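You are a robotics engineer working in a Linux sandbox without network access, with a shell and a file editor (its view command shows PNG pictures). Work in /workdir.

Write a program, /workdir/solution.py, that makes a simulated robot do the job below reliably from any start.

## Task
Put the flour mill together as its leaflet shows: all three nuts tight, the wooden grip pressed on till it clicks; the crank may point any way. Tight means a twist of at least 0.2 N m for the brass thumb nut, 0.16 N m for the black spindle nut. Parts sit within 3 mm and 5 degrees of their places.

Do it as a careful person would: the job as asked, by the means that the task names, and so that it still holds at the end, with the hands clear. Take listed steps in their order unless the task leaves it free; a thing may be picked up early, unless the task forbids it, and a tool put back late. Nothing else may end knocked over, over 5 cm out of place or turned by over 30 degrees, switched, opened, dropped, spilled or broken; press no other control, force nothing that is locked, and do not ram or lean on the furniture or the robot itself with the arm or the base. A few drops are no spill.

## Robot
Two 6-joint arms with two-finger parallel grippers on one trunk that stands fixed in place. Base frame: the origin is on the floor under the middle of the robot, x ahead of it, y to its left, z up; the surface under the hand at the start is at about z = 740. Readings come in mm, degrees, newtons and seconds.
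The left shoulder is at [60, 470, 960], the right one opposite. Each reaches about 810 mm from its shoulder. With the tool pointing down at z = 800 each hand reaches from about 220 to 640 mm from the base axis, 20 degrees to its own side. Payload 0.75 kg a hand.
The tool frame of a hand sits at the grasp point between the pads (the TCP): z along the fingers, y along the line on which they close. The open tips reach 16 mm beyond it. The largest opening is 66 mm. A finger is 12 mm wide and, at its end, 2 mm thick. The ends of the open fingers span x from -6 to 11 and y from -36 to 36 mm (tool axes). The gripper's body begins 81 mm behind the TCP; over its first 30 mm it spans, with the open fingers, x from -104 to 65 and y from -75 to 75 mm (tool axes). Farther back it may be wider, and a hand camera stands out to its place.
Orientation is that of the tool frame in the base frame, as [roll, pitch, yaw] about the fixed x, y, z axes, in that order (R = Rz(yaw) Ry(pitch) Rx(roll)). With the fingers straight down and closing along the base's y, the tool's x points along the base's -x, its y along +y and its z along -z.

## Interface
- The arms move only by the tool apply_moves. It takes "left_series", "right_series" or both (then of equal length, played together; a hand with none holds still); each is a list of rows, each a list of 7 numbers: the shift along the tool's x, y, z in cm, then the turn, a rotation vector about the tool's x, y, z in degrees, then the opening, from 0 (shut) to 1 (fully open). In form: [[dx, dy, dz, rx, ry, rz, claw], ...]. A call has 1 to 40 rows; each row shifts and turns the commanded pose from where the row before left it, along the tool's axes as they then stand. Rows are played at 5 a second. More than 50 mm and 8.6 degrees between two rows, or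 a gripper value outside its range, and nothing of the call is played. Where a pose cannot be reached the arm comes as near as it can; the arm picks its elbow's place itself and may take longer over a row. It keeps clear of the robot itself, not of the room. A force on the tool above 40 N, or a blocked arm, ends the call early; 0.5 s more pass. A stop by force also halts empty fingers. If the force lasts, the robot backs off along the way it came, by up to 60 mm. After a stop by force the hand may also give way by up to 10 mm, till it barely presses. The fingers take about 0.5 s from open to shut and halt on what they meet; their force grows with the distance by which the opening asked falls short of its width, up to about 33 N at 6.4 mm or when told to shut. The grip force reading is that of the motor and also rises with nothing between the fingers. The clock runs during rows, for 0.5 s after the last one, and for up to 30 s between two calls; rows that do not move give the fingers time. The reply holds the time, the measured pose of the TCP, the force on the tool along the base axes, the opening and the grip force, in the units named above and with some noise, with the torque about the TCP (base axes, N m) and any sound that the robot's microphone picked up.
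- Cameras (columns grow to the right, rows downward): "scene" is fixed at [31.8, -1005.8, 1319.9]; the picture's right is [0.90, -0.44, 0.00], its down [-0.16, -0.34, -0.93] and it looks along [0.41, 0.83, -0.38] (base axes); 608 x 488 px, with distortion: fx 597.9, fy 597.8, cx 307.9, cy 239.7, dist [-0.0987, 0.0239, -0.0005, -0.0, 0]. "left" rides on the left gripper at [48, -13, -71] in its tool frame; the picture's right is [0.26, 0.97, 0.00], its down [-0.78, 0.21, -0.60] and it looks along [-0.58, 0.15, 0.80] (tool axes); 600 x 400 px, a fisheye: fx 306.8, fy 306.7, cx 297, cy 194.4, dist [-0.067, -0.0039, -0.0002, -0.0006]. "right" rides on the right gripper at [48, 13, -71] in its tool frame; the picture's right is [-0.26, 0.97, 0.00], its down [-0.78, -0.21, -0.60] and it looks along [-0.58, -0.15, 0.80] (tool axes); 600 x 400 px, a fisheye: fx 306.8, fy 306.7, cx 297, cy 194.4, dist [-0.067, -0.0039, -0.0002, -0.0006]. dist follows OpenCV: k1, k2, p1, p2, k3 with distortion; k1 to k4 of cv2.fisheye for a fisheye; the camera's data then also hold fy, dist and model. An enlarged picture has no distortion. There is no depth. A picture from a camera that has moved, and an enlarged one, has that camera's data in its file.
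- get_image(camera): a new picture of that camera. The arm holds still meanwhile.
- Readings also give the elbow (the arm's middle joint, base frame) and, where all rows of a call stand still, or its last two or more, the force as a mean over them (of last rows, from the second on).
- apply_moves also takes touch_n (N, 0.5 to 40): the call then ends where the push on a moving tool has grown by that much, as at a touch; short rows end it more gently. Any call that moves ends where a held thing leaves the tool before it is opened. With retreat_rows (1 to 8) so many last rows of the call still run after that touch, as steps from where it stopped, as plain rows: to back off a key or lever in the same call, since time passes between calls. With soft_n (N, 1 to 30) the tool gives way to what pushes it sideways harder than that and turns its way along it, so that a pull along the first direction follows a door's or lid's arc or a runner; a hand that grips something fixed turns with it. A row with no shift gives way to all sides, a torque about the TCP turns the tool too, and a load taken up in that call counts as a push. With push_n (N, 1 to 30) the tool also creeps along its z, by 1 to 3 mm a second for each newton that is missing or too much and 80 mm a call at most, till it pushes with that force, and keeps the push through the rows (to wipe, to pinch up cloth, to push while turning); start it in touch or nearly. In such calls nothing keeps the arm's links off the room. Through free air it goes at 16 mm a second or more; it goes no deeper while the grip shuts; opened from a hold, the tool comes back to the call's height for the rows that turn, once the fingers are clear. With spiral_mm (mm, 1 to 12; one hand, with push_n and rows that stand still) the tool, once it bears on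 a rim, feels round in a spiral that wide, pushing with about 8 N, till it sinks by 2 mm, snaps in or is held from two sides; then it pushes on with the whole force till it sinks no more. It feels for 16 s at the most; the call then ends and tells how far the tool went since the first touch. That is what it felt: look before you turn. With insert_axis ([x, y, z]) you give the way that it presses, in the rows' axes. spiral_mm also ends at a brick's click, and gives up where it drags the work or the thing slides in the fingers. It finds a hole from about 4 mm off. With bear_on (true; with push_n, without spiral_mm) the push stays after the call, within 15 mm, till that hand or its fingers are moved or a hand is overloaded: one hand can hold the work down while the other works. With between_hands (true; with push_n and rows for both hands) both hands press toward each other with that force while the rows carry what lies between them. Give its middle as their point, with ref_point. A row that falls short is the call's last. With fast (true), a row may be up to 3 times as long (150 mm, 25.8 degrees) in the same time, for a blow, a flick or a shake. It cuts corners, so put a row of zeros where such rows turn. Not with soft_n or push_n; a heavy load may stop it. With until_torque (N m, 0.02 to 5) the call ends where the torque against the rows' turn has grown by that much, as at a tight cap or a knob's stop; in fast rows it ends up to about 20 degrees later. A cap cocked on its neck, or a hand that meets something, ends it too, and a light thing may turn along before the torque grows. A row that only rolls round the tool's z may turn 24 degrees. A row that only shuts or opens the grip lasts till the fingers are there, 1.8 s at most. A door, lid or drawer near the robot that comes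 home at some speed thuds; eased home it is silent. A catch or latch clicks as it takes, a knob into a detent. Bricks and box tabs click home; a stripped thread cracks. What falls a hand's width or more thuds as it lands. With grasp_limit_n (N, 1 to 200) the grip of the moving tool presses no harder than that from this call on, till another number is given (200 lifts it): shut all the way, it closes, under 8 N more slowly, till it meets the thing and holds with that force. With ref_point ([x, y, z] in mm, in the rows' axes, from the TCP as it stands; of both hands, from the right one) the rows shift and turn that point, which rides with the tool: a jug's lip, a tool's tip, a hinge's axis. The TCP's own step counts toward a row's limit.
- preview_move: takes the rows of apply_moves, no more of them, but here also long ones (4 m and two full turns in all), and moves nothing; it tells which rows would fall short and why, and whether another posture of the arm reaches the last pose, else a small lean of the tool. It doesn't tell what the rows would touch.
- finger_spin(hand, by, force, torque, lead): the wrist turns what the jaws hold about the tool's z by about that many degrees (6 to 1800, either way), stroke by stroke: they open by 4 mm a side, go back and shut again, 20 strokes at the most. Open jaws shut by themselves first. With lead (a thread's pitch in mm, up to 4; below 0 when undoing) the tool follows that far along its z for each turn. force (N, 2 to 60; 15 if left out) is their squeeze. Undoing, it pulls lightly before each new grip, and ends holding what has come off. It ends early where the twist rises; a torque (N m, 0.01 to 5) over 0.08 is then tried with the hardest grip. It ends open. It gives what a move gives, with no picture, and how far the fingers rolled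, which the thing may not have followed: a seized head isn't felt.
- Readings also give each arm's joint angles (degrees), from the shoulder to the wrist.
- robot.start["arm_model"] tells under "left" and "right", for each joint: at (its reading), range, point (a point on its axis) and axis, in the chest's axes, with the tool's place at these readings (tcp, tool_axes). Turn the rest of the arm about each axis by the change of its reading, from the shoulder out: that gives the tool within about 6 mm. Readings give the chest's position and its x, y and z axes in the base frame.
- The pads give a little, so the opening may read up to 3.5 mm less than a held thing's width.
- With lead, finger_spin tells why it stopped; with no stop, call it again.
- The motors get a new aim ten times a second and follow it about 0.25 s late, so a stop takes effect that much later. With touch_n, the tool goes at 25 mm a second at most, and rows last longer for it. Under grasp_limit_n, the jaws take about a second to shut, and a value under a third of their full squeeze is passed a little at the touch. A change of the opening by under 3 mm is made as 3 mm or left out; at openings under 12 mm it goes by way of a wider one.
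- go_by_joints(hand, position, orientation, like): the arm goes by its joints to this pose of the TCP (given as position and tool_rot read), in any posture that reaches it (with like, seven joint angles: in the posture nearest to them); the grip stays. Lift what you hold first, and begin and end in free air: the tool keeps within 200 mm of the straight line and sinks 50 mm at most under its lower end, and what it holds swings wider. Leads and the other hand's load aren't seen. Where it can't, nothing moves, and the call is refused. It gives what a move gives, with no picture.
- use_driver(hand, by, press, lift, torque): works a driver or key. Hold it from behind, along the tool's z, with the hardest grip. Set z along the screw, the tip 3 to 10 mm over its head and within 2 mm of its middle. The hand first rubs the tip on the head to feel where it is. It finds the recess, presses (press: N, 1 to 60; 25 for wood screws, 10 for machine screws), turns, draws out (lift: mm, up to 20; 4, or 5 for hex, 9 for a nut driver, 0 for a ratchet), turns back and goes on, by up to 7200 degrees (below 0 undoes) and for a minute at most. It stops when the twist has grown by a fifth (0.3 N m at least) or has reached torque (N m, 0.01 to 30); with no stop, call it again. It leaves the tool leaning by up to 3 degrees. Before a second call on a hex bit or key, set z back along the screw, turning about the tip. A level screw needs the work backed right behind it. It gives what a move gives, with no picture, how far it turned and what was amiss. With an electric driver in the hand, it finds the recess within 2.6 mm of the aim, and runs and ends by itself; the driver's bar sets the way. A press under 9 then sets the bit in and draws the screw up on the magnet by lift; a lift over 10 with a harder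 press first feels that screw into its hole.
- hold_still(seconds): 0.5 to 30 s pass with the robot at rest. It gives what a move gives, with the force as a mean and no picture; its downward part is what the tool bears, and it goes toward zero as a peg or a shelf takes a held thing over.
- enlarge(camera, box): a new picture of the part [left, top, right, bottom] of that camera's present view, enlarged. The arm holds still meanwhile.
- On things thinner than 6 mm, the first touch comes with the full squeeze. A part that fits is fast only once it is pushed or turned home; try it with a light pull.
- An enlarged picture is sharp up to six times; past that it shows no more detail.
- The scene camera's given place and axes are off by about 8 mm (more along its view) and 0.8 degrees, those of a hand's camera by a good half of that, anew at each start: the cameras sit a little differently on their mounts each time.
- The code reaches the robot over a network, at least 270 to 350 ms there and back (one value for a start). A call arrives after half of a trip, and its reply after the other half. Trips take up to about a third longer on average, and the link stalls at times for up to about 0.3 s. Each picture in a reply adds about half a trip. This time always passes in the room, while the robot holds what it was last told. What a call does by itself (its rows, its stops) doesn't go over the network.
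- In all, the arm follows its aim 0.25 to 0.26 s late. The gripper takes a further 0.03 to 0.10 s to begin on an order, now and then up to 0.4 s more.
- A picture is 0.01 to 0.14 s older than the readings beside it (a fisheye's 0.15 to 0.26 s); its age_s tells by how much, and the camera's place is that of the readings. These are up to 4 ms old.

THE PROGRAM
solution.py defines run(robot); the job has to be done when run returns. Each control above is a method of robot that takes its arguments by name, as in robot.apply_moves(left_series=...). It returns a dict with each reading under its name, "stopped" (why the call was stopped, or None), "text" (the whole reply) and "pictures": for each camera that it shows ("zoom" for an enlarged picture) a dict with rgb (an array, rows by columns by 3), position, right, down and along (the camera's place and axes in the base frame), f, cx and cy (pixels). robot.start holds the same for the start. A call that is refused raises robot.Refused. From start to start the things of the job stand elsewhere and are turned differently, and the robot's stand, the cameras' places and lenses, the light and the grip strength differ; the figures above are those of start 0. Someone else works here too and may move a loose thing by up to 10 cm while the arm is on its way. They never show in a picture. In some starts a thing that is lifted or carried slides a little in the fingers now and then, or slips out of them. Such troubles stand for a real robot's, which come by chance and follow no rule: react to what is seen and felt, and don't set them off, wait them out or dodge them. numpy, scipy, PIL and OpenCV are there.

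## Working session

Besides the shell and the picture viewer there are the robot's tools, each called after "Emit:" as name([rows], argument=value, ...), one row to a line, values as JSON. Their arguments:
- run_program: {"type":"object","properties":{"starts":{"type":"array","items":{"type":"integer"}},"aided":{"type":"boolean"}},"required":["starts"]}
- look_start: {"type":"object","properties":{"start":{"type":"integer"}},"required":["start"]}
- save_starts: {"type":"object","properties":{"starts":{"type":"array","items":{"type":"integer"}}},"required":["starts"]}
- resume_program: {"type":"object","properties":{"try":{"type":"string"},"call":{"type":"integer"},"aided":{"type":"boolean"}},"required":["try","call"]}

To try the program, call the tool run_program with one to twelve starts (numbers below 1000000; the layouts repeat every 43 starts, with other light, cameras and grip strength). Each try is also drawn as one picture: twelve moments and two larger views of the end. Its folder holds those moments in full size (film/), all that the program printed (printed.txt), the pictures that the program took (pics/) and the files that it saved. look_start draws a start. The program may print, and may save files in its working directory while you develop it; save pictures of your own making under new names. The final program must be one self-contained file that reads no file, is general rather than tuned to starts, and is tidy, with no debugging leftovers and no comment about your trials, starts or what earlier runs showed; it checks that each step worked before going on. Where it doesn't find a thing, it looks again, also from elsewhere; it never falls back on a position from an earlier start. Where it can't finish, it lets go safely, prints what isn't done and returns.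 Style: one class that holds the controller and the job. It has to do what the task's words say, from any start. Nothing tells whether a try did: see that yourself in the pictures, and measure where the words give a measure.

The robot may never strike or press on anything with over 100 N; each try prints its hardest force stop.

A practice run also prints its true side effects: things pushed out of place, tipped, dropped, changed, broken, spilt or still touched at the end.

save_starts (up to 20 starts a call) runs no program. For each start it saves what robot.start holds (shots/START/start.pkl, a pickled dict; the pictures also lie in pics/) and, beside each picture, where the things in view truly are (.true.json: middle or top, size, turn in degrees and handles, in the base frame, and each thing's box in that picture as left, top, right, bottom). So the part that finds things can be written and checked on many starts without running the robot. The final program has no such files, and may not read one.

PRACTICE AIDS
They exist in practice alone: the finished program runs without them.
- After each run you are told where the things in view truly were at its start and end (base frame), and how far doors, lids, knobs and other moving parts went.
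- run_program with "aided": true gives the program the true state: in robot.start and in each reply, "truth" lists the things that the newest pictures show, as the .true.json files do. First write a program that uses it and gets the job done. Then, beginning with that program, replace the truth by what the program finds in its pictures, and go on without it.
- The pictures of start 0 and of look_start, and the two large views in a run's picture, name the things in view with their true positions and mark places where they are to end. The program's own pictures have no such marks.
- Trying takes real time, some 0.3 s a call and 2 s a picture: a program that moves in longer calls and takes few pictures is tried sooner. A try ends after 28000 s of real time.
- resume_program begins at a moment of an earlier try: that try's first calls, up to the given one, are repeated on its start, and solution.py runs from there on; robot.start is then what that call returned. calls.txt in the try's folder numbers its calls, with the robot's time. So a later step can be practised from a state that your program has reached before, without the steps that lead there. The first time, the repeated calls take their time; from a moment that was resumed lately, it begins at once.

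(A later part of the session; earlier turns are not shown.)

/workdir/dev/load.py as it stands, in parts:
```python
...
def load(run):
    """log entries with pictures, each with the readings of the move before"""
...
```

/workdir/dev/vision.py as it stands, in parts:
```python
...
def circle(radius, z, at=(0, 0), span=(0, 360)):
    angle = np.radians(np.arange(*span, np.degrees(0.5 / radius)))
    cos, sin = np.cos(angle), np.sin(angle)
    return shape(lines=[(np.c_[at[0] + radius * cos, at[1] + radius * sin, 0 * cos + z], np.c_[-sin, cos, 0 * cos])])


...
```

```bash
cd /workdir; python3 - <<'E'
import pickle, numpy as np
np.set_printoptions(precision=2, suppress=True, linewidth=200)
o=pickle.load(open('runs/012_start1/arm.pkl','rb'))
for h in ('right',):
    p=None
    for d in o[h]:
        print(f"{d['tag']:5s} {d['t']:6.1f} cmd-q",d['cmd']-d['q'],' dq',(d['q']-p if p is not None else ''),d['F']); p=d['q']
print(o['right'][0]['text'])
E
cat runs/012_start2/calls.txt | sed -n '100,108p' | cut -c1-200
```

```text
gbj    119.6 cmd-q [-0.04 -1.45 -0.06 -0.05 -0.09 -0.32]  dq  [6.7, 6.4, -0.6]
hold   123.5 cmd-q [-0.07 -1.39 -0.17  0.06 -0.06 -0.29]  dq [ 0.03 -0.06  0.1  -0.11 -0.04 -0.02] [6.3, 5.4, -0.9]
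step   124.9 cmd-q [-0.07 -0.1  -0.    0.32  0.09 -0.15]  dq [0.6  0.72 1.23 1.14 0.86 0.76] [1.5, -0.8, 2.4]
step   126.4 cmd-q [-0.02 -0.37  0.04  0.04  0.09 -0.  ]  dq [ 0.    0.47  0.1   0.42  0.09 -0.06] [-0.4, -0.4, 2.0]
step   127.8 cmd-q [ 0.   -0.25 -0.17  0.08  0.2   0.05]  dq [ 0.01 -0.02  0.28  0.03 -0.06 -0.  ] [0.9, 0.3, 2.7]
step   129.3 cmd-q [ 0.02 -0.23 -0.14  0.11  0.16  0.08]  dq [-0.01  0.03  0.01  0.01  0.06 -0.01] [2.4, 1.1, 2.7]
step   130.8 cmd-q [ 0.03 -1.01 -0.79 -0.3   0.    0.09]  dq [-0.26 -0.07  0.05 -0.19 -0.26 -0.39] [0.7, 1.0, -2.3]
step   132.2 cmd-q [-0.16 -1.6  -0.88 -0.07  0.1  -0.14]  dq [ 0.01 -0.02 -0.33 -0.65 -0.4  -0.05] [1.3, 2.3, -3.2]
step   133.7 cmd-q [-0.15 -1.54 -0.87 -0.21 -0.04 -0.21]  dq [-0.1  -0.36 -0.23 -0.07 -0.01 -0.06] [0.0, 1.0, -4.3]
step   135.2 cmd-q [-0.17 -1.43 -1.02 -0.16  0.25 -0.33]  dq [-0.04 -0.31  0.01 -0.18 -0.38  0.03] [1.7, 1.9, -3.2]
step   136.6 cmd-q [-0.11 -1.55 -0.88 -0.12  0.17  0.03]  dq [-0.12 -0.08 -0.28 -0.18 -0.02 -0.45] [1.1, 1.8, -3.7]
step   138.1 cmd-q [-0.06 -1.65 -0.82 -0.12  0.07 -0.01]  dq [-0.11 -0.09 -0.19 -0.14 -0.   -0.06] [0.8, -0.3, -4.7]
step   139.6 cmd-q [-0.08 -1.44 -0.88 -0.19  0.17 -0.08]  dq [-0.04 -0.42 -0.09 -0.07 -0.2  -0.01] [3.1, 2.4, -2.1]
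step   141.0 cmd-q [-0.07 -1.61 -0.63 -0.19 -0.05 -0.16]  dq [-0.07 -0.03 -0.38 -0.14  0.12 -0.02] [-0.8, -0.1, -4.6]
step   142.5 cmd-q [-0.02 -1.73 -0.69 -0.31 -0.11 -0.15]  dq [-0.11 -0.08 -0.08 -0.02 -0.04 -0.1 ] [0.0, 0.9, -4.5]
step   143.9 cmd-q [-0.07 -1.57 -0.73 -0.28  0.03  0.1 ]  dq [-0.01 -0.35 -0.1  -0.18 -0.24 -0.34] [1.5, 0.6, -3.7]
step   145.4 cmd-q [ 0.06 -1.76 -0.5  -0.39 -0.16  0.09]  dq [-0.19 -0.02 -0.37 -0.03  0.09 -0.08] [-0.3, -0.9, -4.3]
step   146.9 cmd-q [ 0.04 -1.63 -0.49 -0.5  -0.    0.09]  dq [ 0.01 -0.18 -0.04  0.08 -0.19 -0.02] [4.1, 3.9, -2.3]
step   148.3 cmd-q [ 0.03 -1.6  -0.55 -0.53  0.02  0.07]  dq [-0.01 -0.08  0.02 -0.01 -0.05 -0.  ] [2.5, 3.1, -2.0]
step   149.8 cmd-q [ 0.   -0.49 -0.13 -0.05  0.12 -0.08]  dq [ 0.36 -0.01  0.35  0.29  0.44  0.64] [2.3, 1.4, 1.1]
step   151.3 cmd-q [ 0.04 -0.09 -0.17  0.24  0.27  0.06]  dq [0.11 0.1  0.39 0.06 0.11 0.09] [1.1, -0.3, 2.2]
step   152.7 cmd-q [ 0.08 -0.21 -0.21 -0.02  0.19  0.18]  dq [ 0.02  0.31  0.18  0.4   0.17 -0.03] [1.4, 0.1, 2.3]
step   154.2 cmd-q [ 0.19 -0.02 -0.35  0.1   0.29  0.33]  dq [-0.05  0.01  0.28  0.03  0.   -0.06] [0.9, 1.0, 1.2]
step   155.7 cmd-q [-0.04 -0.18 -0.47  0.25  0.4  -0.27]  dq [ 0.29  0.36  0.25 -0.01 -0.01  0.69] [-0.5, -0.9, 0.8]
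step   157.1 cmd-q [ 0.01 -0.04 -0.43  0.02  0.29 -0.04]  dq [ 0.    0.06  0.1   0.37  0.21 -0.14] [0.1, -1.3, 1.4]
hold   161.0 cmd-q [ 0.03 -0.16 -0.36  0.    0.15 -0.01]  dq [-0.02  0.13 -0.06  0.02  0.14 -0.03] [-1.2, -0.8, 0.9]
big    162.4 cmd-q [-0.   -1.49 -1.32 -0.24  0.03  0.08]  dq [-1.25 -2.97 -2.05 -2.77 -2.02 -2.03] [0.1, -0.6, -3.6]
hold   163.8 cmd-q [-0.01 -1.44 -1.04 -0.23 -0.01  0.17]  dq [ 0.01 -0.05 -0.28 -0.01  0.03 -0.09] [-0.6, 0.5, -3.8]
big    165.3 cmd-q [ 0.29  0.23 -0.65  0.2   0.57  0.4 ]  dq [1.5  4.33 3.81 3.77 2.42 2.47] [0.2, 0.5, 1.3]
hold   166.6 cmd-q [ 0.29  0.16 -0.76  0.17  0.55  0.41]  dq [-0.    0.07  0.11  0.02  0.02 -0.01] [0.7, 0.7, 3.0]
big    169.9 cmd-q [-0.21 -1.64 -0.96 -0.12 -0.2  -0.17]  dq [-1.3  -4.2  -4.   -3.91 -2.25 -2.12] [0.6, 1.1, -4.2]
hold   171.2 cmd-q [-0.23 -1.4  -0.9  -0.09  0.   -0.21]  dq [ 0.03 -0.24 -0.06 -0.03 -0.2   0.04] [1.1, 2.1, -1.9]
big    174.5 cmd-q [ 0.37 -0.27  0.04  0.15  0.19  0.18]  dq [1.2  4.87 3.26 3.96 2.81 2.3 ] [-0.3, -0.5, 1.7]
hold   175.8 cmd-q [ 0.35 -0.31  0.02  0.14  0.15  0.17]  dq [0.02 0.04 0.01 0.01 0.04 0.01] [-0.3, -0.5, 1.4]
gbj    177.6 cmd-q [ 0.18 -0.25 -0.98 -0.38 -0.25  0.53]  dq [-21.76  17.   -13.66 -11.66 -32.54  14.21] [-7.0, -2.3, 1.2]
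hold   181.4 cmd-q [ 0.15 -0.29 -0.9  -0.23  0.11  0.3 ]  dq [ 0.02  0.04 -0.08 -0.15 -0.35  0.23] [-4.5, -2.7, 1.4]
step   182.9 cmd-q [-0.07 -0.37 -0.06  0.48  0.14 -0.46]  dq [0.83 2.08 0.56 0.69 0.96 1.66] [0.7, 0.3, 2.6]
step   184.3 cmd-q [-0.02 -0.31 -0.05  0.    0.14 -0.1 ]  dq [ 0.01  0.14  0.13  0.62  0.1  -0.27] [0.7, 0.6, 2.8]
step   185.8 cmd-q [ 0.02 -0.29  0.01 -0.1  -0.01  0.09]  dq [-0.01  0.08  0.01  0.18  0.19 -0.14] [0.6, 0.8, 1.8]
step   187.3 cmd-q [ 0.03 -0.23 -0.14  0.06  0.06 -0.01]  dq [ 0.   -0.01  0.18 -0.13 -0.04  0.12] [0.8, -0.6, 2.4]
step   188.7 cmd-q [-0.14 -1.12 -0.65 -0.4  -0.12  0.15]  dq [-0.08  0.04 -0.09 -0.13 -0.24 -0.54] [-2.9, -0.6, -1.2]
step   190.2 cmd-q [-0.17 -1.64 -0.57 -0.23 -0.29  0.16]  dq [-0.16 -0.07 -0.5  -0.59 -0.13 -0.29] [-2.0, -0.7, -3.2]
step   191.7 cmd-q [-0.02 -1.95 -0.63 -0.3  -0.2   0.05]  dq [-0.23  0.01 -0.16 -0.14 -0.24 -0.03] [3.9, 1.1, -4.1]
step   193.1 cmd-q [-0.03 -1.94 -0.74 -0.38 -0.13 -0.11]  dq [-0.05 -0.21 -0.03 -0.06 -0.17  0.07] [2.7, 1.2, -4.2]
step   194.6 cmd-q [-0.05 -1.83 -0.94 -0.18  0.3  -0.05]  dq [-0.04 -0.31  0.07 -0.34 -0.53 -0.15] [4.8, 2.9, -3.9]
step   196.1 cmd-q [-0.06 -1.9  -0.66 -0.32 -0.05  0.24]  dq [-0.05 -0.13 -0.42 -0.    0.25 -0.37] [5.3, 2.5, -3.5]
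step   197.5 cmd-q [-0.02 -1.75 -0.78 -0.31  0.07  0.24]  dq [-0.1  -0.35 -0.02 -0.15 -0.22 -0.1 ] [3.6, 1.5, -4.4]
step   199.0 cmd-q [-0.07 -1.89 -0.69 -0.37 -0.23  0.21]  dq [-0.01 -0.06 -0.22 -0.08  0.2  -0.06] [-0.7, -0.9, -4.3]
step   200.5 cmd-q [-0.14 -1.96 -0.68 -0.55 -0.29  0.17]  dq [ 0.01 -0.13 -0.15  0.04 -0.04 -0.05] [2.1, 2.1, -4.3]
step   201.9 cmd-q [-0.16 -1.99 -0.8   0.16 -0.25 -0.29]  dq [-0.03 -0.17 -0.03 -0.85 -0.15  0.37] [1.9, 0.7, -4.0]
step   203.4 cmd-q [-0.15 -2.01 -0.91 -0.   -0.13 -0.28]  dq [-0.07 -0.18 -0.03  0.02 -0.22 -0.1 ] [1.6, 1.3, -5.0]
step   204.9 cmd-q [-0.19 -2.06 -0.76 -0.01 -0.25 -0.32]  dq [ 0.02 -0.01 -0.18 -0.02  0.09  0.02] [-0.2, 0.8, -4.3]
step   206.3 cmd-q [-0.18 -2.07 -0.57 -0.01 -0.34 -0.33]  dq [-0.02 -0.04 -0.22 -0.04  0.07 -0.01] [-0.1, -0.1, -5.0]
step   207.8 cmd-q [ 0.17 -0.97 -0.18 -0.11 -0.17  0.31]  dq [-0.02 -0.    0.38  0.87  0.38 -0.15] [1.4, 0.0, 0.2]
step   209.2 cmd-q [ 0.09 -0.5  -0.15  0.12  0.03 -0.16]  dq [0.23 0.03 0.32 0.12 0.05 0.7 ] [1.9, 0.9, 2.0]
step   210.7 cmd-q [ 0.08 -0.32 -0.27  0.25  0.22 -0.15]  dq [ 0.07  0.02  0.26  0.01 -0.08  0.08] [0.2, -0.8, 2.7]
step   212.2 cmd-q [ 0.07 -0.36 -0.16  0.24  0.09 -0.12]  dq [0.07 0.24 0.03 0.14 0.23 0.07] [-1.3, 0.0, 1.7]
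step   213.6 cmd-q [ 0.01 -0.38 -0.04  0.41 -0.11 -0.28]  dq [ 0.12  0.22  0.02 -0.03  0.3   0.25] [-0.9, 0.3, 2.7]
step   215.1 cmd-q [ 0.07 -0.37 -0.03 -0.1  -0.16  0.12]  dq [ 0.    0.19  0.14  0.65  0.15 -0.31] [0.8, 0.5, 3.2]
hold   218.9 cmd-q [ 0.09 -0.36 -0.2  -0.14 -0.09  0.15]  dq [-0.02 -0.01  0.17  0.04 -0.07 -0.04] [-0.2, 0.2, 1.4]
big    220.4 cmd-q [-0.04 -2.07 -0.88 -0.47 -0.21  0.06]  dq [-1.15 -2.6  -2.33 -2.68 -2.03 -1.84] [2.1, -0.1, -4.2]
hold   221.8 cmd-q [-0.05 -2.06 -0.78 -0.44 -0.23  0.04]  dq [ 0.01 -0.01 -0.1  -0.03  0.01  0.02] [2.0, 1.0, -3.9]
big    223.2 cmd-q [ 0.05 -0.05  0.    0.26  0.07 -0.14]  dq [1.71 3.99 3.42 3.5  2.7  2.88] [1.2, -0.1, 1.7]
hold   224.6 cmd-q [ 0.05 -0.16 -0.01  0.16  0.02 -0.06]  dq [-0.    0.12  0.02  0.1   0.05 -0.07] [0.1, 0.1, 2.6]
big    228.0 cmd-q [-0.05 -2.15 -0.79  0.25 -0.14 -0.28]  dq [-1.7  -4.01 -3.43 -4.29 -2.84 -2.48] [3.0, 1.3, -3.8]
hold   229.4 cmd-q [-0.06 -2.09 -0.67  0.17 -0.21 -0.3 ]  dq [ 0.01 -0.06 -0.12  0.08  0.07  0.02] [3.6, 2.2, -3.8]
big    232.9 cmd-q [ 0.38 -0.29 -0.16 -0.16  0.26  0.48]  dq [1.36 4.19 3.69 4.54 2.52 1.92] [-1.1, -0.9, 1.8]
hold   234.2 cmd-q [ 0.37 -0.38 -0.13 -0.12  0.1   0.43]  dq [ 0.01  0.09 -0.03 -0.05  0.16  0.05] [-1.0, -0.7, 1.6]
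gbj    236.2 cmd-q [ 0.19 -0.86 -0.11  0.14  0.38 -0.34]  dq [  1.87 -47.39  24.78   7.71  40.13 -24.94] [6.4, 2.7, 0.5]
t: 119.6
left_position: [300.9, 350.4, 995.0]
left_tool_rot: [179.7, -0.9, 150.2]
left_wrist_force: [4.7, -1.7, 0.5]
left_wrist_torque: [-0.01, -0.14, -0.01]
left_width: 66.0
left_finger_force: 0.2
left_joint angles: [26.6, -14.9, 0.0, 118.5, -0.3, 77.3, -3.1]
left_elbow: [42.1, 479.1, 1264.9]
right_position: [328.6, -200.8, 920.1]
right_tool_rot: [-179.9, -1.6, -140.3]
right_wrist_force: [6.7, 6.4, -0.6]
right_wrist_torque: [-0.08, 0.15, -0.07]
right_width: 66.0
right_finger_force: 0.0
right_joint angles: [45.1, 10.5, 0.0, 104.0, 0.0, 67.2, 5.3]
right_elbow: [140.0, -390.1, 1244.1]
chest posi
100 166.0 s apply_moves
101 167.3 s hold_still
102 170.6 s apply_moves
103 171.8 s hold_still
104 173.5 s go_by_joints
105 177.3 s hold_still
106 178.7 s apply_moves
107 180.1 s apply_moves
108 181.6 s apply_moves
```

```bash
cd /workdir; python3 - <<'E'
import pickle, numpy as np, cv2
W=np.full((1200,1500,3),255,'u1')
row=0
for run in ('012_start1','012_start2'):
  o=pickle.load(open(f'runs/{run}/arm.pkl','rb'))
  for h in ('left','right'):
    L=o[h]
    for part in (0,1):
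        S=L[34*part:34*part+26]; c=np.array([d['cmd'] for d in S]); q=np.array([d['q'] for d in S]); c0=c[0]
        for j in range(6):
            ox,oy=60+j*245,row*300+170
            P=np.c_[ox+40+(c[:,j]-c0[j])*55,oy-(q[:,j]-c0[j])*45+(40 if j==1 else 0)]
            cv2.polylines(W,[P.round().astype('i4')],False,(255,0,0) if part==0 else (0,0,255),1,cv2.LINE_AA)
            for p in P: cv2.circle(W,tuple(p.round().astype(int)),2,(255,0,0) if part==0 else (0,0,255),-1)
            cv2.line(W,(ox+40-55,oy+45+(40 if j==1 else 0)),(ox+40+110,oy-90+(40 if j==1 else 0)),(180,180,180))
    row+=1
cv2.imwrite('/tmp/a.png',W)
np.set_printoptions(precision=1, suppress=True, linewidth=200)
L=pickle.load(open('runs/012_start1/arm.pkl','rb'))['right']
for d in L[:26]: print(d['tag'],d['J']@(d['q']-d['cmd']))
E
```

```text
gbj [-1.5 -0.9 -9.9 -1.1  1.2 -0.3]
hold [ -1.7  -1.3 -10.   -1.2   1.1  -0.2]
step [ 0.5 -0.2 -0.7 -0.2 -0.2  0.1]
step [ 0.1  0.1 -2.3 -0.2  0.1  0. ]
step [-0.2 -0.6 -2.4 -0.2  0.1  0.1]
step [ 0.  -0.7 -2.2 -0.2  0.1  0.1]
step [-4.5 -3.4 -9.9 -1.1  1.5 -0.1]
step [ -5.3  -3.6 -14.2  -1.7   1.7  -0. ]
step [ -5.7  -3.5 -13.8  -1.6   1.8  -0.1]
step [ -5.5  -3.3 -13.9  -1.5   1.6  -0.2]
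step [ -4.8  -3.2 -14.1  -1.5   1.7   0.1]
step [ -4.6  -3.5 -14.6  -1.6   1.8  -0. ]
step [ -4.6  -3.  -13.6  -1.4   1.6  -0.1]
step [ -4.2  -2.7 -13.6  -1.5   1.7  -0.2]
step [ -4.7  -3.1 -14.7  -1.6   2.   -0.3]
step [ -4.5  -2.6 -14.   -1.4   1.8   0.1]
step [ -3.7  -2.5 -14.2  -1.4   2.   -0.1]
step [ -3.6  -1.6 -13.3  -1.2   1.8  -0.1]
step [ -3.8  -1.7 -13.4  -1.2   1.9  -0.2]
step [-0.5 -0.3 -3.9 -0.3  0.4 -0.1]
step [ 0.7 -0.8 -1.4 -0.2 -0.2  0.1]
step [-0.1 -0.8 -2.4 -0.1  0.2  0.1]
step [ 0.4 -1.8 -1.8 -0.1  0.   0.2]
step [-0.6 -1.4 -3.4 -0.3  0.  -0.1]
step [-0.9 -1.2 -2.2 -0.1  0.1 -0. ]
hold [-1.  -1.4 -2.7 -0.3  0.3 -0. ]
```

View /tmp/a.png

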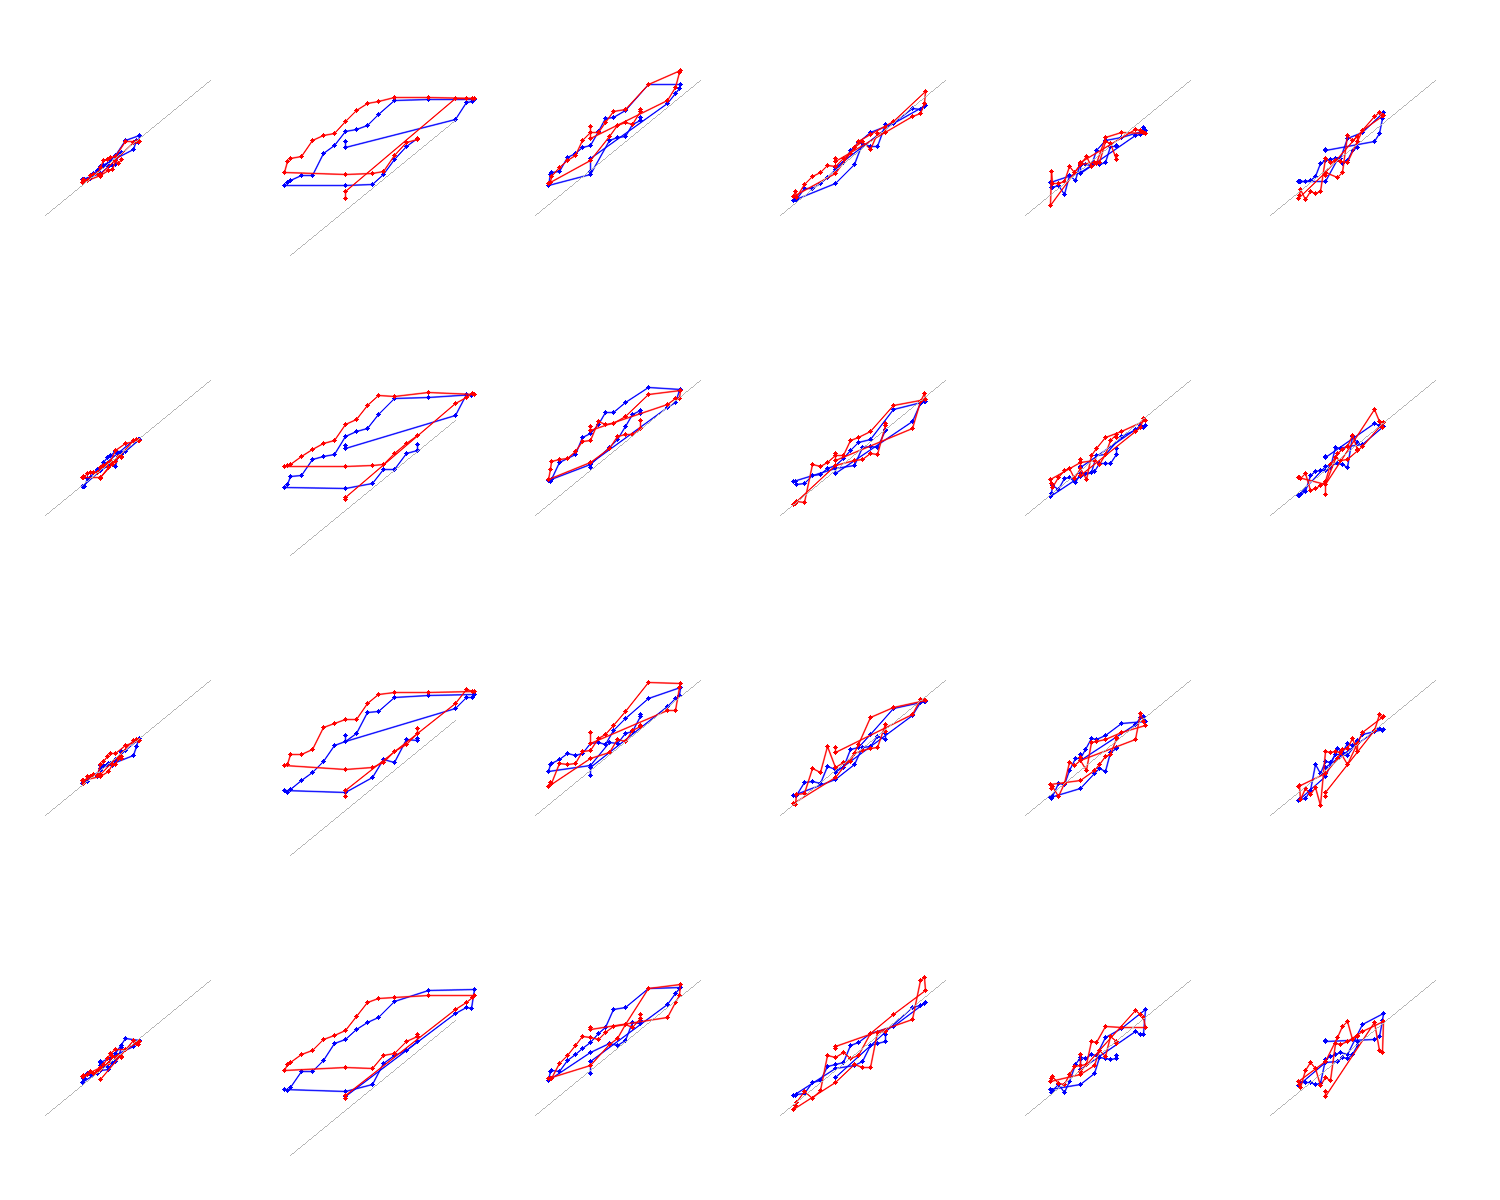

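```bash
cd /workdir; python3 - <<'E'
import pickle, numpy as np, re
np.set_printoptions(precision=2, suppress=True, linewidth=200)
L=pickle.load(open('runs/012_start1/arm.pkl','rb'))['right']
def g(d,k): return np.array(eval(re.search(k+r': (\[.*?\])',d['text']).group(1)))
for d in L[:34]:
    j=g(d,'right_joint angles')[[0,1,3,4,5,6]]
    print(f"{d['tag']:5s}",d['cmd']-j,' ik-j',d['q']-j,g(d,'left_position'),g(d,'left_tool_rot'),g(d,'left_joint angles'))
E
```

```text
gbj   [-0.11 -1.52  0.01  0.01 -0.15 -0.35]  ik-j [-0.07 -0.08  0.08  0.06 -0.06 -0.04] [300.9 350.4 995. ] [179.7  -0.9 150.2] [ 26.6 -14.9   0.  118.5  -0.3  77.3  -3.1]Traceback (most recent call last):
  File "<stdin>", line 6, in <module>
  File "<stdin>", line 4, in g
AttributeError: 'NoneType' object has no attribute 'group'
```

```bash
cd /workdir; python3 - <<'E'
import pickle, numpy as np, re
np.set_printoptions(precision=2, suppress=True, linewidth=200)
O=pickle.load(open('runs/012_start1/arm.pkl','rb'))
L=O['right']
print(L[1]['text']); print(L[3]['text'])
def g(d,k):
    m=re.search(k+r': (\[.*?\])',d['text']); return np.array(eval(m.group(1))) if m else None
for d in L[:26]:
    j=g(d,'right_joint angles')
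    if j is None: continue
    j=j[[0,1,3,4,5,6]]
    print(f"{d['tag']:5s}",d['cmd']-j,' ik-j',d['q']-j,g(d,'left_position'),g(d,'left_tool_rot'),g(d,'left_joint angles'))
E
```

```text
t: 123.5
left_position: [300.4, 350.5, 994.9]
left_tool_rot: [179.7, -0.9, 150.2]
left_wrist_force: [3.7, -2.0, 0.2]
left_mean force: [4.57, -2.07, 0.18]
left_wrist_torque: [-0.03, -0.13, -0.02]
left_width: 66.0
left_finger_force: 0.0
left_joint angles: [26.7, -15.0, 0.0, 118.6, -0.3, 77.3, -3.1]
left_elbow: [42.1, 479.1, 1264.9]
right_position: [328.4, -201.2, 920.0]
right_tool_rot: [-179.8, -1.6, -140.2]
right_wrist_force: [6.3, 5.4, -0.9]
right_mean force: [5.63, 5.75, -0.61]
right_wrist_torque: [-0.08, 0.13, -0.01]
right_width: 66.0
right_finger_force: 0.0
right_joint angles: [45.1, 10.4, 
t: 126.4
left_position: [300.1, 350.5, 994.8]
left_tool_rot: [179.8, -0.9, 150.2]
left_wrist_force: [3.5, -2.0, -0.2]
left_mean force: [3.66, -2.14, -0.28]
left_wrist_torque: [-0.01, -0.07, 0.04]
left_width: 66.0
left_finger_force: 0.0
left_joint angles: [26.7, -15.0, 0.0, 118.6, -0.3, 77.3, -3.1]
left_elbow: [42.1, 479.1, 1264.9]
right_position: [313.6, -203.4, 906.5]
right_tool_rot: [179.2, -5.2, -140.9]
right_wrist_force: [-0.4, -0.4, 2.0]
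right_mean force: [0.14, 0.09, 2.15]
right_wrist_torque: [0.1, -0.11, 0.03]
right_width: 66.0
right_finger_force: 0.1
right_joint angles: [45.7, 11.5, 0.
gbj   [-0.11 -1.52  0.01  0.01 -0.15 -0.35]  ik-j [-0.07 -0.08  0.08  0.06 -0.06 -0.04] [300.9 350.4 995. ] [179.7  -0.9 150.2] [ 26.6 -14.9   0.  118.5  -0.3  77.3  -3.1]
```

```bash
cd /workdir; python3 - <<'E'
import pickle, numpy as np, re
np.set_printoptions(precision=2, suppress=True, linewidth=200)
O=pickle.load(open('runs/012_start1/arm.pkl','rb'))
def g(d,k):
    m=re.search(k+r': (\[.*?\])',d['text']); return np.array(eval(m.group(1))) if m else None
p=None
for d in O['left'][:34]:
    j=g(d,'left_joint angles')[[0,1,3,4,5,6]]
    print(f"{d['tag']:5s}",d['cmd']-j,' ik-j',d['q']-j,'dcmd',(d['cmd']-p)[:3] if p is not None else '',(d['J']@(d['q']-d['cmd']))[:3].round(1)); p=d['cmd']
print([tuple(g(d,'left_position')) for d in O['right'][::4]])
E
```

```text
gbj   [-0.07 -1.51 -0.   -0.09 -0.15 -0.43]  ik-j [ 0.03  0.02 -0.03 -0.03 -0.04  0.04] dcmd  [ -1.5   0.3 -10. ]
hold  [-0.07 -1.41 -0.3  -0.09  0.05 -0.43]  ik-j [ 0.01 -0.   -0.03 -0.03 -0.02  0.02] dcmd [0. 0. 0.] [ -2.1   1.1 -10.6]
step  [ 0.13 -0.01 -0.1   0.01  0.25  0.27]  ik-j [ 0.01  0.02 -0.02 -0.02  0.04  0.01] dcmd [0.6 2.  1.4] [ 0.8  0.4 -0.6]
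step  [ 0.09 -0.21 -0.16  0.15  0.25  0.26]  ik-j [ 0.09 -0.01 -0.   -0.04 -0.04  0.1 ] dcmd [0.06 0.2  0.14] [ 0.3  0.5 -2. ]
step  [ 0.12 -0.11 -0.29  0.22  0.3  -0.1 ]  ik-j [ 0.05  0.01 -0.09  0.03  0.11  0.03] dcmd [0.03 0.1  0.07] [ 0.3  1.2 -1.7]
step  [-0.07 -0.16 -0.26  0.26  0.33 -0.27]  ik-j [ 0.   -0.04  0.02  0.06  0.05 -0.03] dcmd [0.02 0.05 0.03] [-0.4  0.7 -2. ]
step  [-0.12 -1.01 -0.85 -0.04  0.   -0.06]  ik-j [ 0.1  -0.04  0.02 -0.04 -0.01  0.12] dcmd [-0.25 -0.85 -0.59] [ -5.2   3.3 -10. ]
step  [-0.   -1.61 -0.67 -0.16 -0.2  -0.23]  ik-j [ 0.07 -0.06  0.03  0.05  0.02  0.07] dcmd [-0.18 -0.6  -0.42] [ -5.2   3.7 -13. ]
step  [ 0.01 -1.51 -0.78 -0.17 -0.15  0.04]  ik-j [ 0.05  0.03 -0.01  0.02 -0.01  0.04] dcmd [-0.09 -0.3  -0.21] [ -5.    3.8 -13.4]
step  [-0.05 -1.51 -0.82 -0.11  0.05 -0.05]  ik-j [-0.03 -0.01  0.06  0.05 -0.03  0.03] dcmd [-0.06 -0.2  -0.14] [ -4.7   3.8 -13.7]
step  [-0.01 -1.61 -0.66 -0.05 -0.05 -0.14]  ik-j [ 0.04  0.    0.06 -0.01 -0.02  0.  ] dcmd [-0.06 -0.2  -0.14] [ -4.2   3.6 -13.8]
step  [-0.07 -1.71 -0.6   0.01 -0.15 -0.23]  ik-j [-0.02  0.05 -0.04  0.04  0.04  0.  ] dcmd [-0.06 -0.2  -0.14] [ -4.    3.4 -14.1]
step  [-0.03 -1.61 -0.64  0.07  0.15 -0.22]  ik-j [0.02 0.03 0.01 0.05 0.02 0.02] dcmd [-0.06 -0.2  -0.14] [ -3.3   3.  -13.9]
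step  [ 0.01 -1.71 -0.68  0.03 -0.05 -0.01]  ik-j [ 0.07 -0.04 -0.03  0.01  0.04  0.03] dcmd [-0.06 -0.2  -0.14] [ -3.9   3.4 -14.1]
step  [ 0.05 -1.41 -0.82 -0.01  0.35 -0.  ]  ik-j [ 0.04 -0.03 -0.11  0.02  0.11  0.04] dcmd [-0.06 -0.2  -0.14] [ -2.9   2.8 -12.6]
step  [-0.01 -1.51 -0.56 -0.15 -0.05 -0.09]  ik-j [ 0.03  0.07 -0.01  0.01  0.02  0.03] dcmd [-0.06 -0.2  -0.14] [ -3.6   2.5 -13.1]
step  [-0.07 -1.61 -0.7   0.01 -0.05 -0.18]  ik-j [ 0.02  0.05 -0.04  0.08  0.08  0.02] dcmd [-0.06 -0.2  -0.14] [ -4.2   3.  -14.2]
step  [-0.09 -1.66 -0.64 -0.02 -0.07 -0.2 ]  ik-j [0.02 0.01 0.01 0.07 0.07 0.01] dcmd [-0.02 -0.05 -0.03] [ -4.3   2.9 -14.3]
step  [-0.1  -1.71 -0.47 -0.06 -0.3  -0.23]  ik-j [ 0.03 -0.06 -0.04  0.05 -0.    0.03] dcmd [-0.02 -0.05 -0.03] [ -3.9   2.2 -13.1]
step  [ 0.13 -0.61  0.1   0.31  0.15  0.27]  ik-j [ 0.07 -0.05  0.01  0.02  0.11  0.02] dcmd [0.33 1.1  0.77] [ 1.2  0.7 -3.3]
step  [ 0.08 -0.11 -0.35  0.16  0.1  -0.01]  ik-j [ 0.02 -0.03 -0.03 -0.05 -0.    0.01] dcmd [0.15 0.5  0.35] [-0.3  1.8 -2. ]
step  [ 0.14 -0.11 -0.21 -0.1   0.3   0.08]  ik-j [ 0.03 -0.01  0.03  0.02  0.08 -0.07] dcmd [0.06 0.2  0.14] [-0.2  0.7 -1.8]
step  [ 0.2  -0.21 -0.17  0.04  0.3   0.17]  ik-j [ 0.06  0.02 -0.04 -0.05  0.03 -0.01] dcmd [0.06 0.2  0.14] [ 0.9  0.8 -2.1]
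step  [ 0.06 -0.41 -0.23  0.18  0.    0.06]  ik-j [ 0.09 -0.08  0.01 -0.05 -0.02  0.02] dcmd [0.06 0.2  0.14] [-0.7  1.5 -3.3]
step  [ 0.02 -0.31 -0.19 -0.08  0.1   0.05]  ik-j [ 0.03 -0.01  0.    0.03 -0.02 -0.03] dcmd [0.06 0.2  0.14] [-0.9  0.4 -2.8]
hold  [ 0.02 -0.31 -0.29 -0.08  0.2   0.05]  ik-j [ 0.04 -0.01 -0.03  0.04  0.11 -0.03] dcmd [0. 0. 0.] [-1.3  0.7 -3.1]
big   [-0.07 -1.21 -1.1  -0.09 -0.05 -0.18]  ik-j [0.08 0.   0.04 0.   0.01 0.04] dcmd [-1.29 -4.3  -3.01] [ -5.5   3.6 -14.2]
hold  [-0.07 -1.11 -1.1  -0.09  0.05 -0.18]  ik-j [ 0.05  0.01 -0.01  0.    0.05 -0.09] dcmd [0. 0. 0.] [ -5.    3.4 -13.3]
big   [ 0.03 -0.01 -0.3   0.21  0.55  0.22]  ik-j [ 0.08  0.03 -0.04  0.04  0.1   0.05] dcmd [1.8 6.  4.2] [ 0.2  0.2 -1.5]
hold  [ 0.03 -0.11 -0.4   0.11  0.55  0.22]  ik-j [ 0.1  -0.05 -0.05 -0.04  0.09  0.07] dcmd [0. 0. 0.] [-0.4  0.4 -2. ]
big   [-0.07 -1.61 -0.8  -0.19 -0.15 -0.28]  ik-j [ 0.06  0.07 -0.09  0.02  0.06 -0.03] dcmd [-1.8 -6.  -4.2] [ -4.6   2.3 -15.3]
hold  [-0.07 -1.61 -0.7  -0.19 -0.15 -0.28]  ik-j [ 0.04  0.02 -0.05  0.02  0.08 -0.05] dcmd [0. 0. 0.] [ -4.3   2.2 -14.6]
big   [ 0.13 -0.21 -0.2   0.11  0.25  0.02]  ik-j [ 0.05 -0.01  0.08  0.   -0.1  -0.  ] dcmd [1.8 6.  4.2] [ 0.1  1.1 -2.6]
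hold  [ 0.13 -0.31 -0.2   0.11  0.25  0.02]  ik-j [ 0.07 -0.04  0.07  0.03  0.05  0.01] dcmd [0. 0. 0.] [-0.4  1.3 -2.9]
[(np.float64(300.9), np.float64(350.4), np.float64(995.0)), (np.float64(300.0), np.float64(350.6), np.float64(994.8)), (np.float64(299.7), np.float64(350.7), np.float64(995.0)), (np.float64(299.4), np.float64(350.7), np.float64(995.1)), (np.float64(299.2), np.float64(350.7), np.float64(995.0)), (np.float64(299.1), np.float64(350.7), np.float64(995.2)), (np.float64(299.0), np.float64(350.7), np.float64(995.3)), (np.float64(298.9), np.float64(350.7), np.float64(995.5)), (np.float64(298.8), np.float64(351.0), np.float64(995.7)), (np.float64(298.7), np.float64(351.0), np.float64(995.8)), (np.float64(298.7), np.float64(351.0), np.float64(995.9)), (np.float64(298.7), np.float64(351.0), np.float64(996.0)), (np.float64(298.7), np.float64(350.9), np.float64(996.0)), (np.float64(298.6), np.float64(350.9), np.float64(996.1)), (np.float64(298.6), np.float64(350.9), np.float64(996.1)), (np.float64(298.6), np.float64(350.9), np.float64(996.1)), (np.float64(298.6), np.float64(350.9), np.float64(996.2)), (np.float64(298.6), np.float64(350.9), np.float64(996.2))]
```

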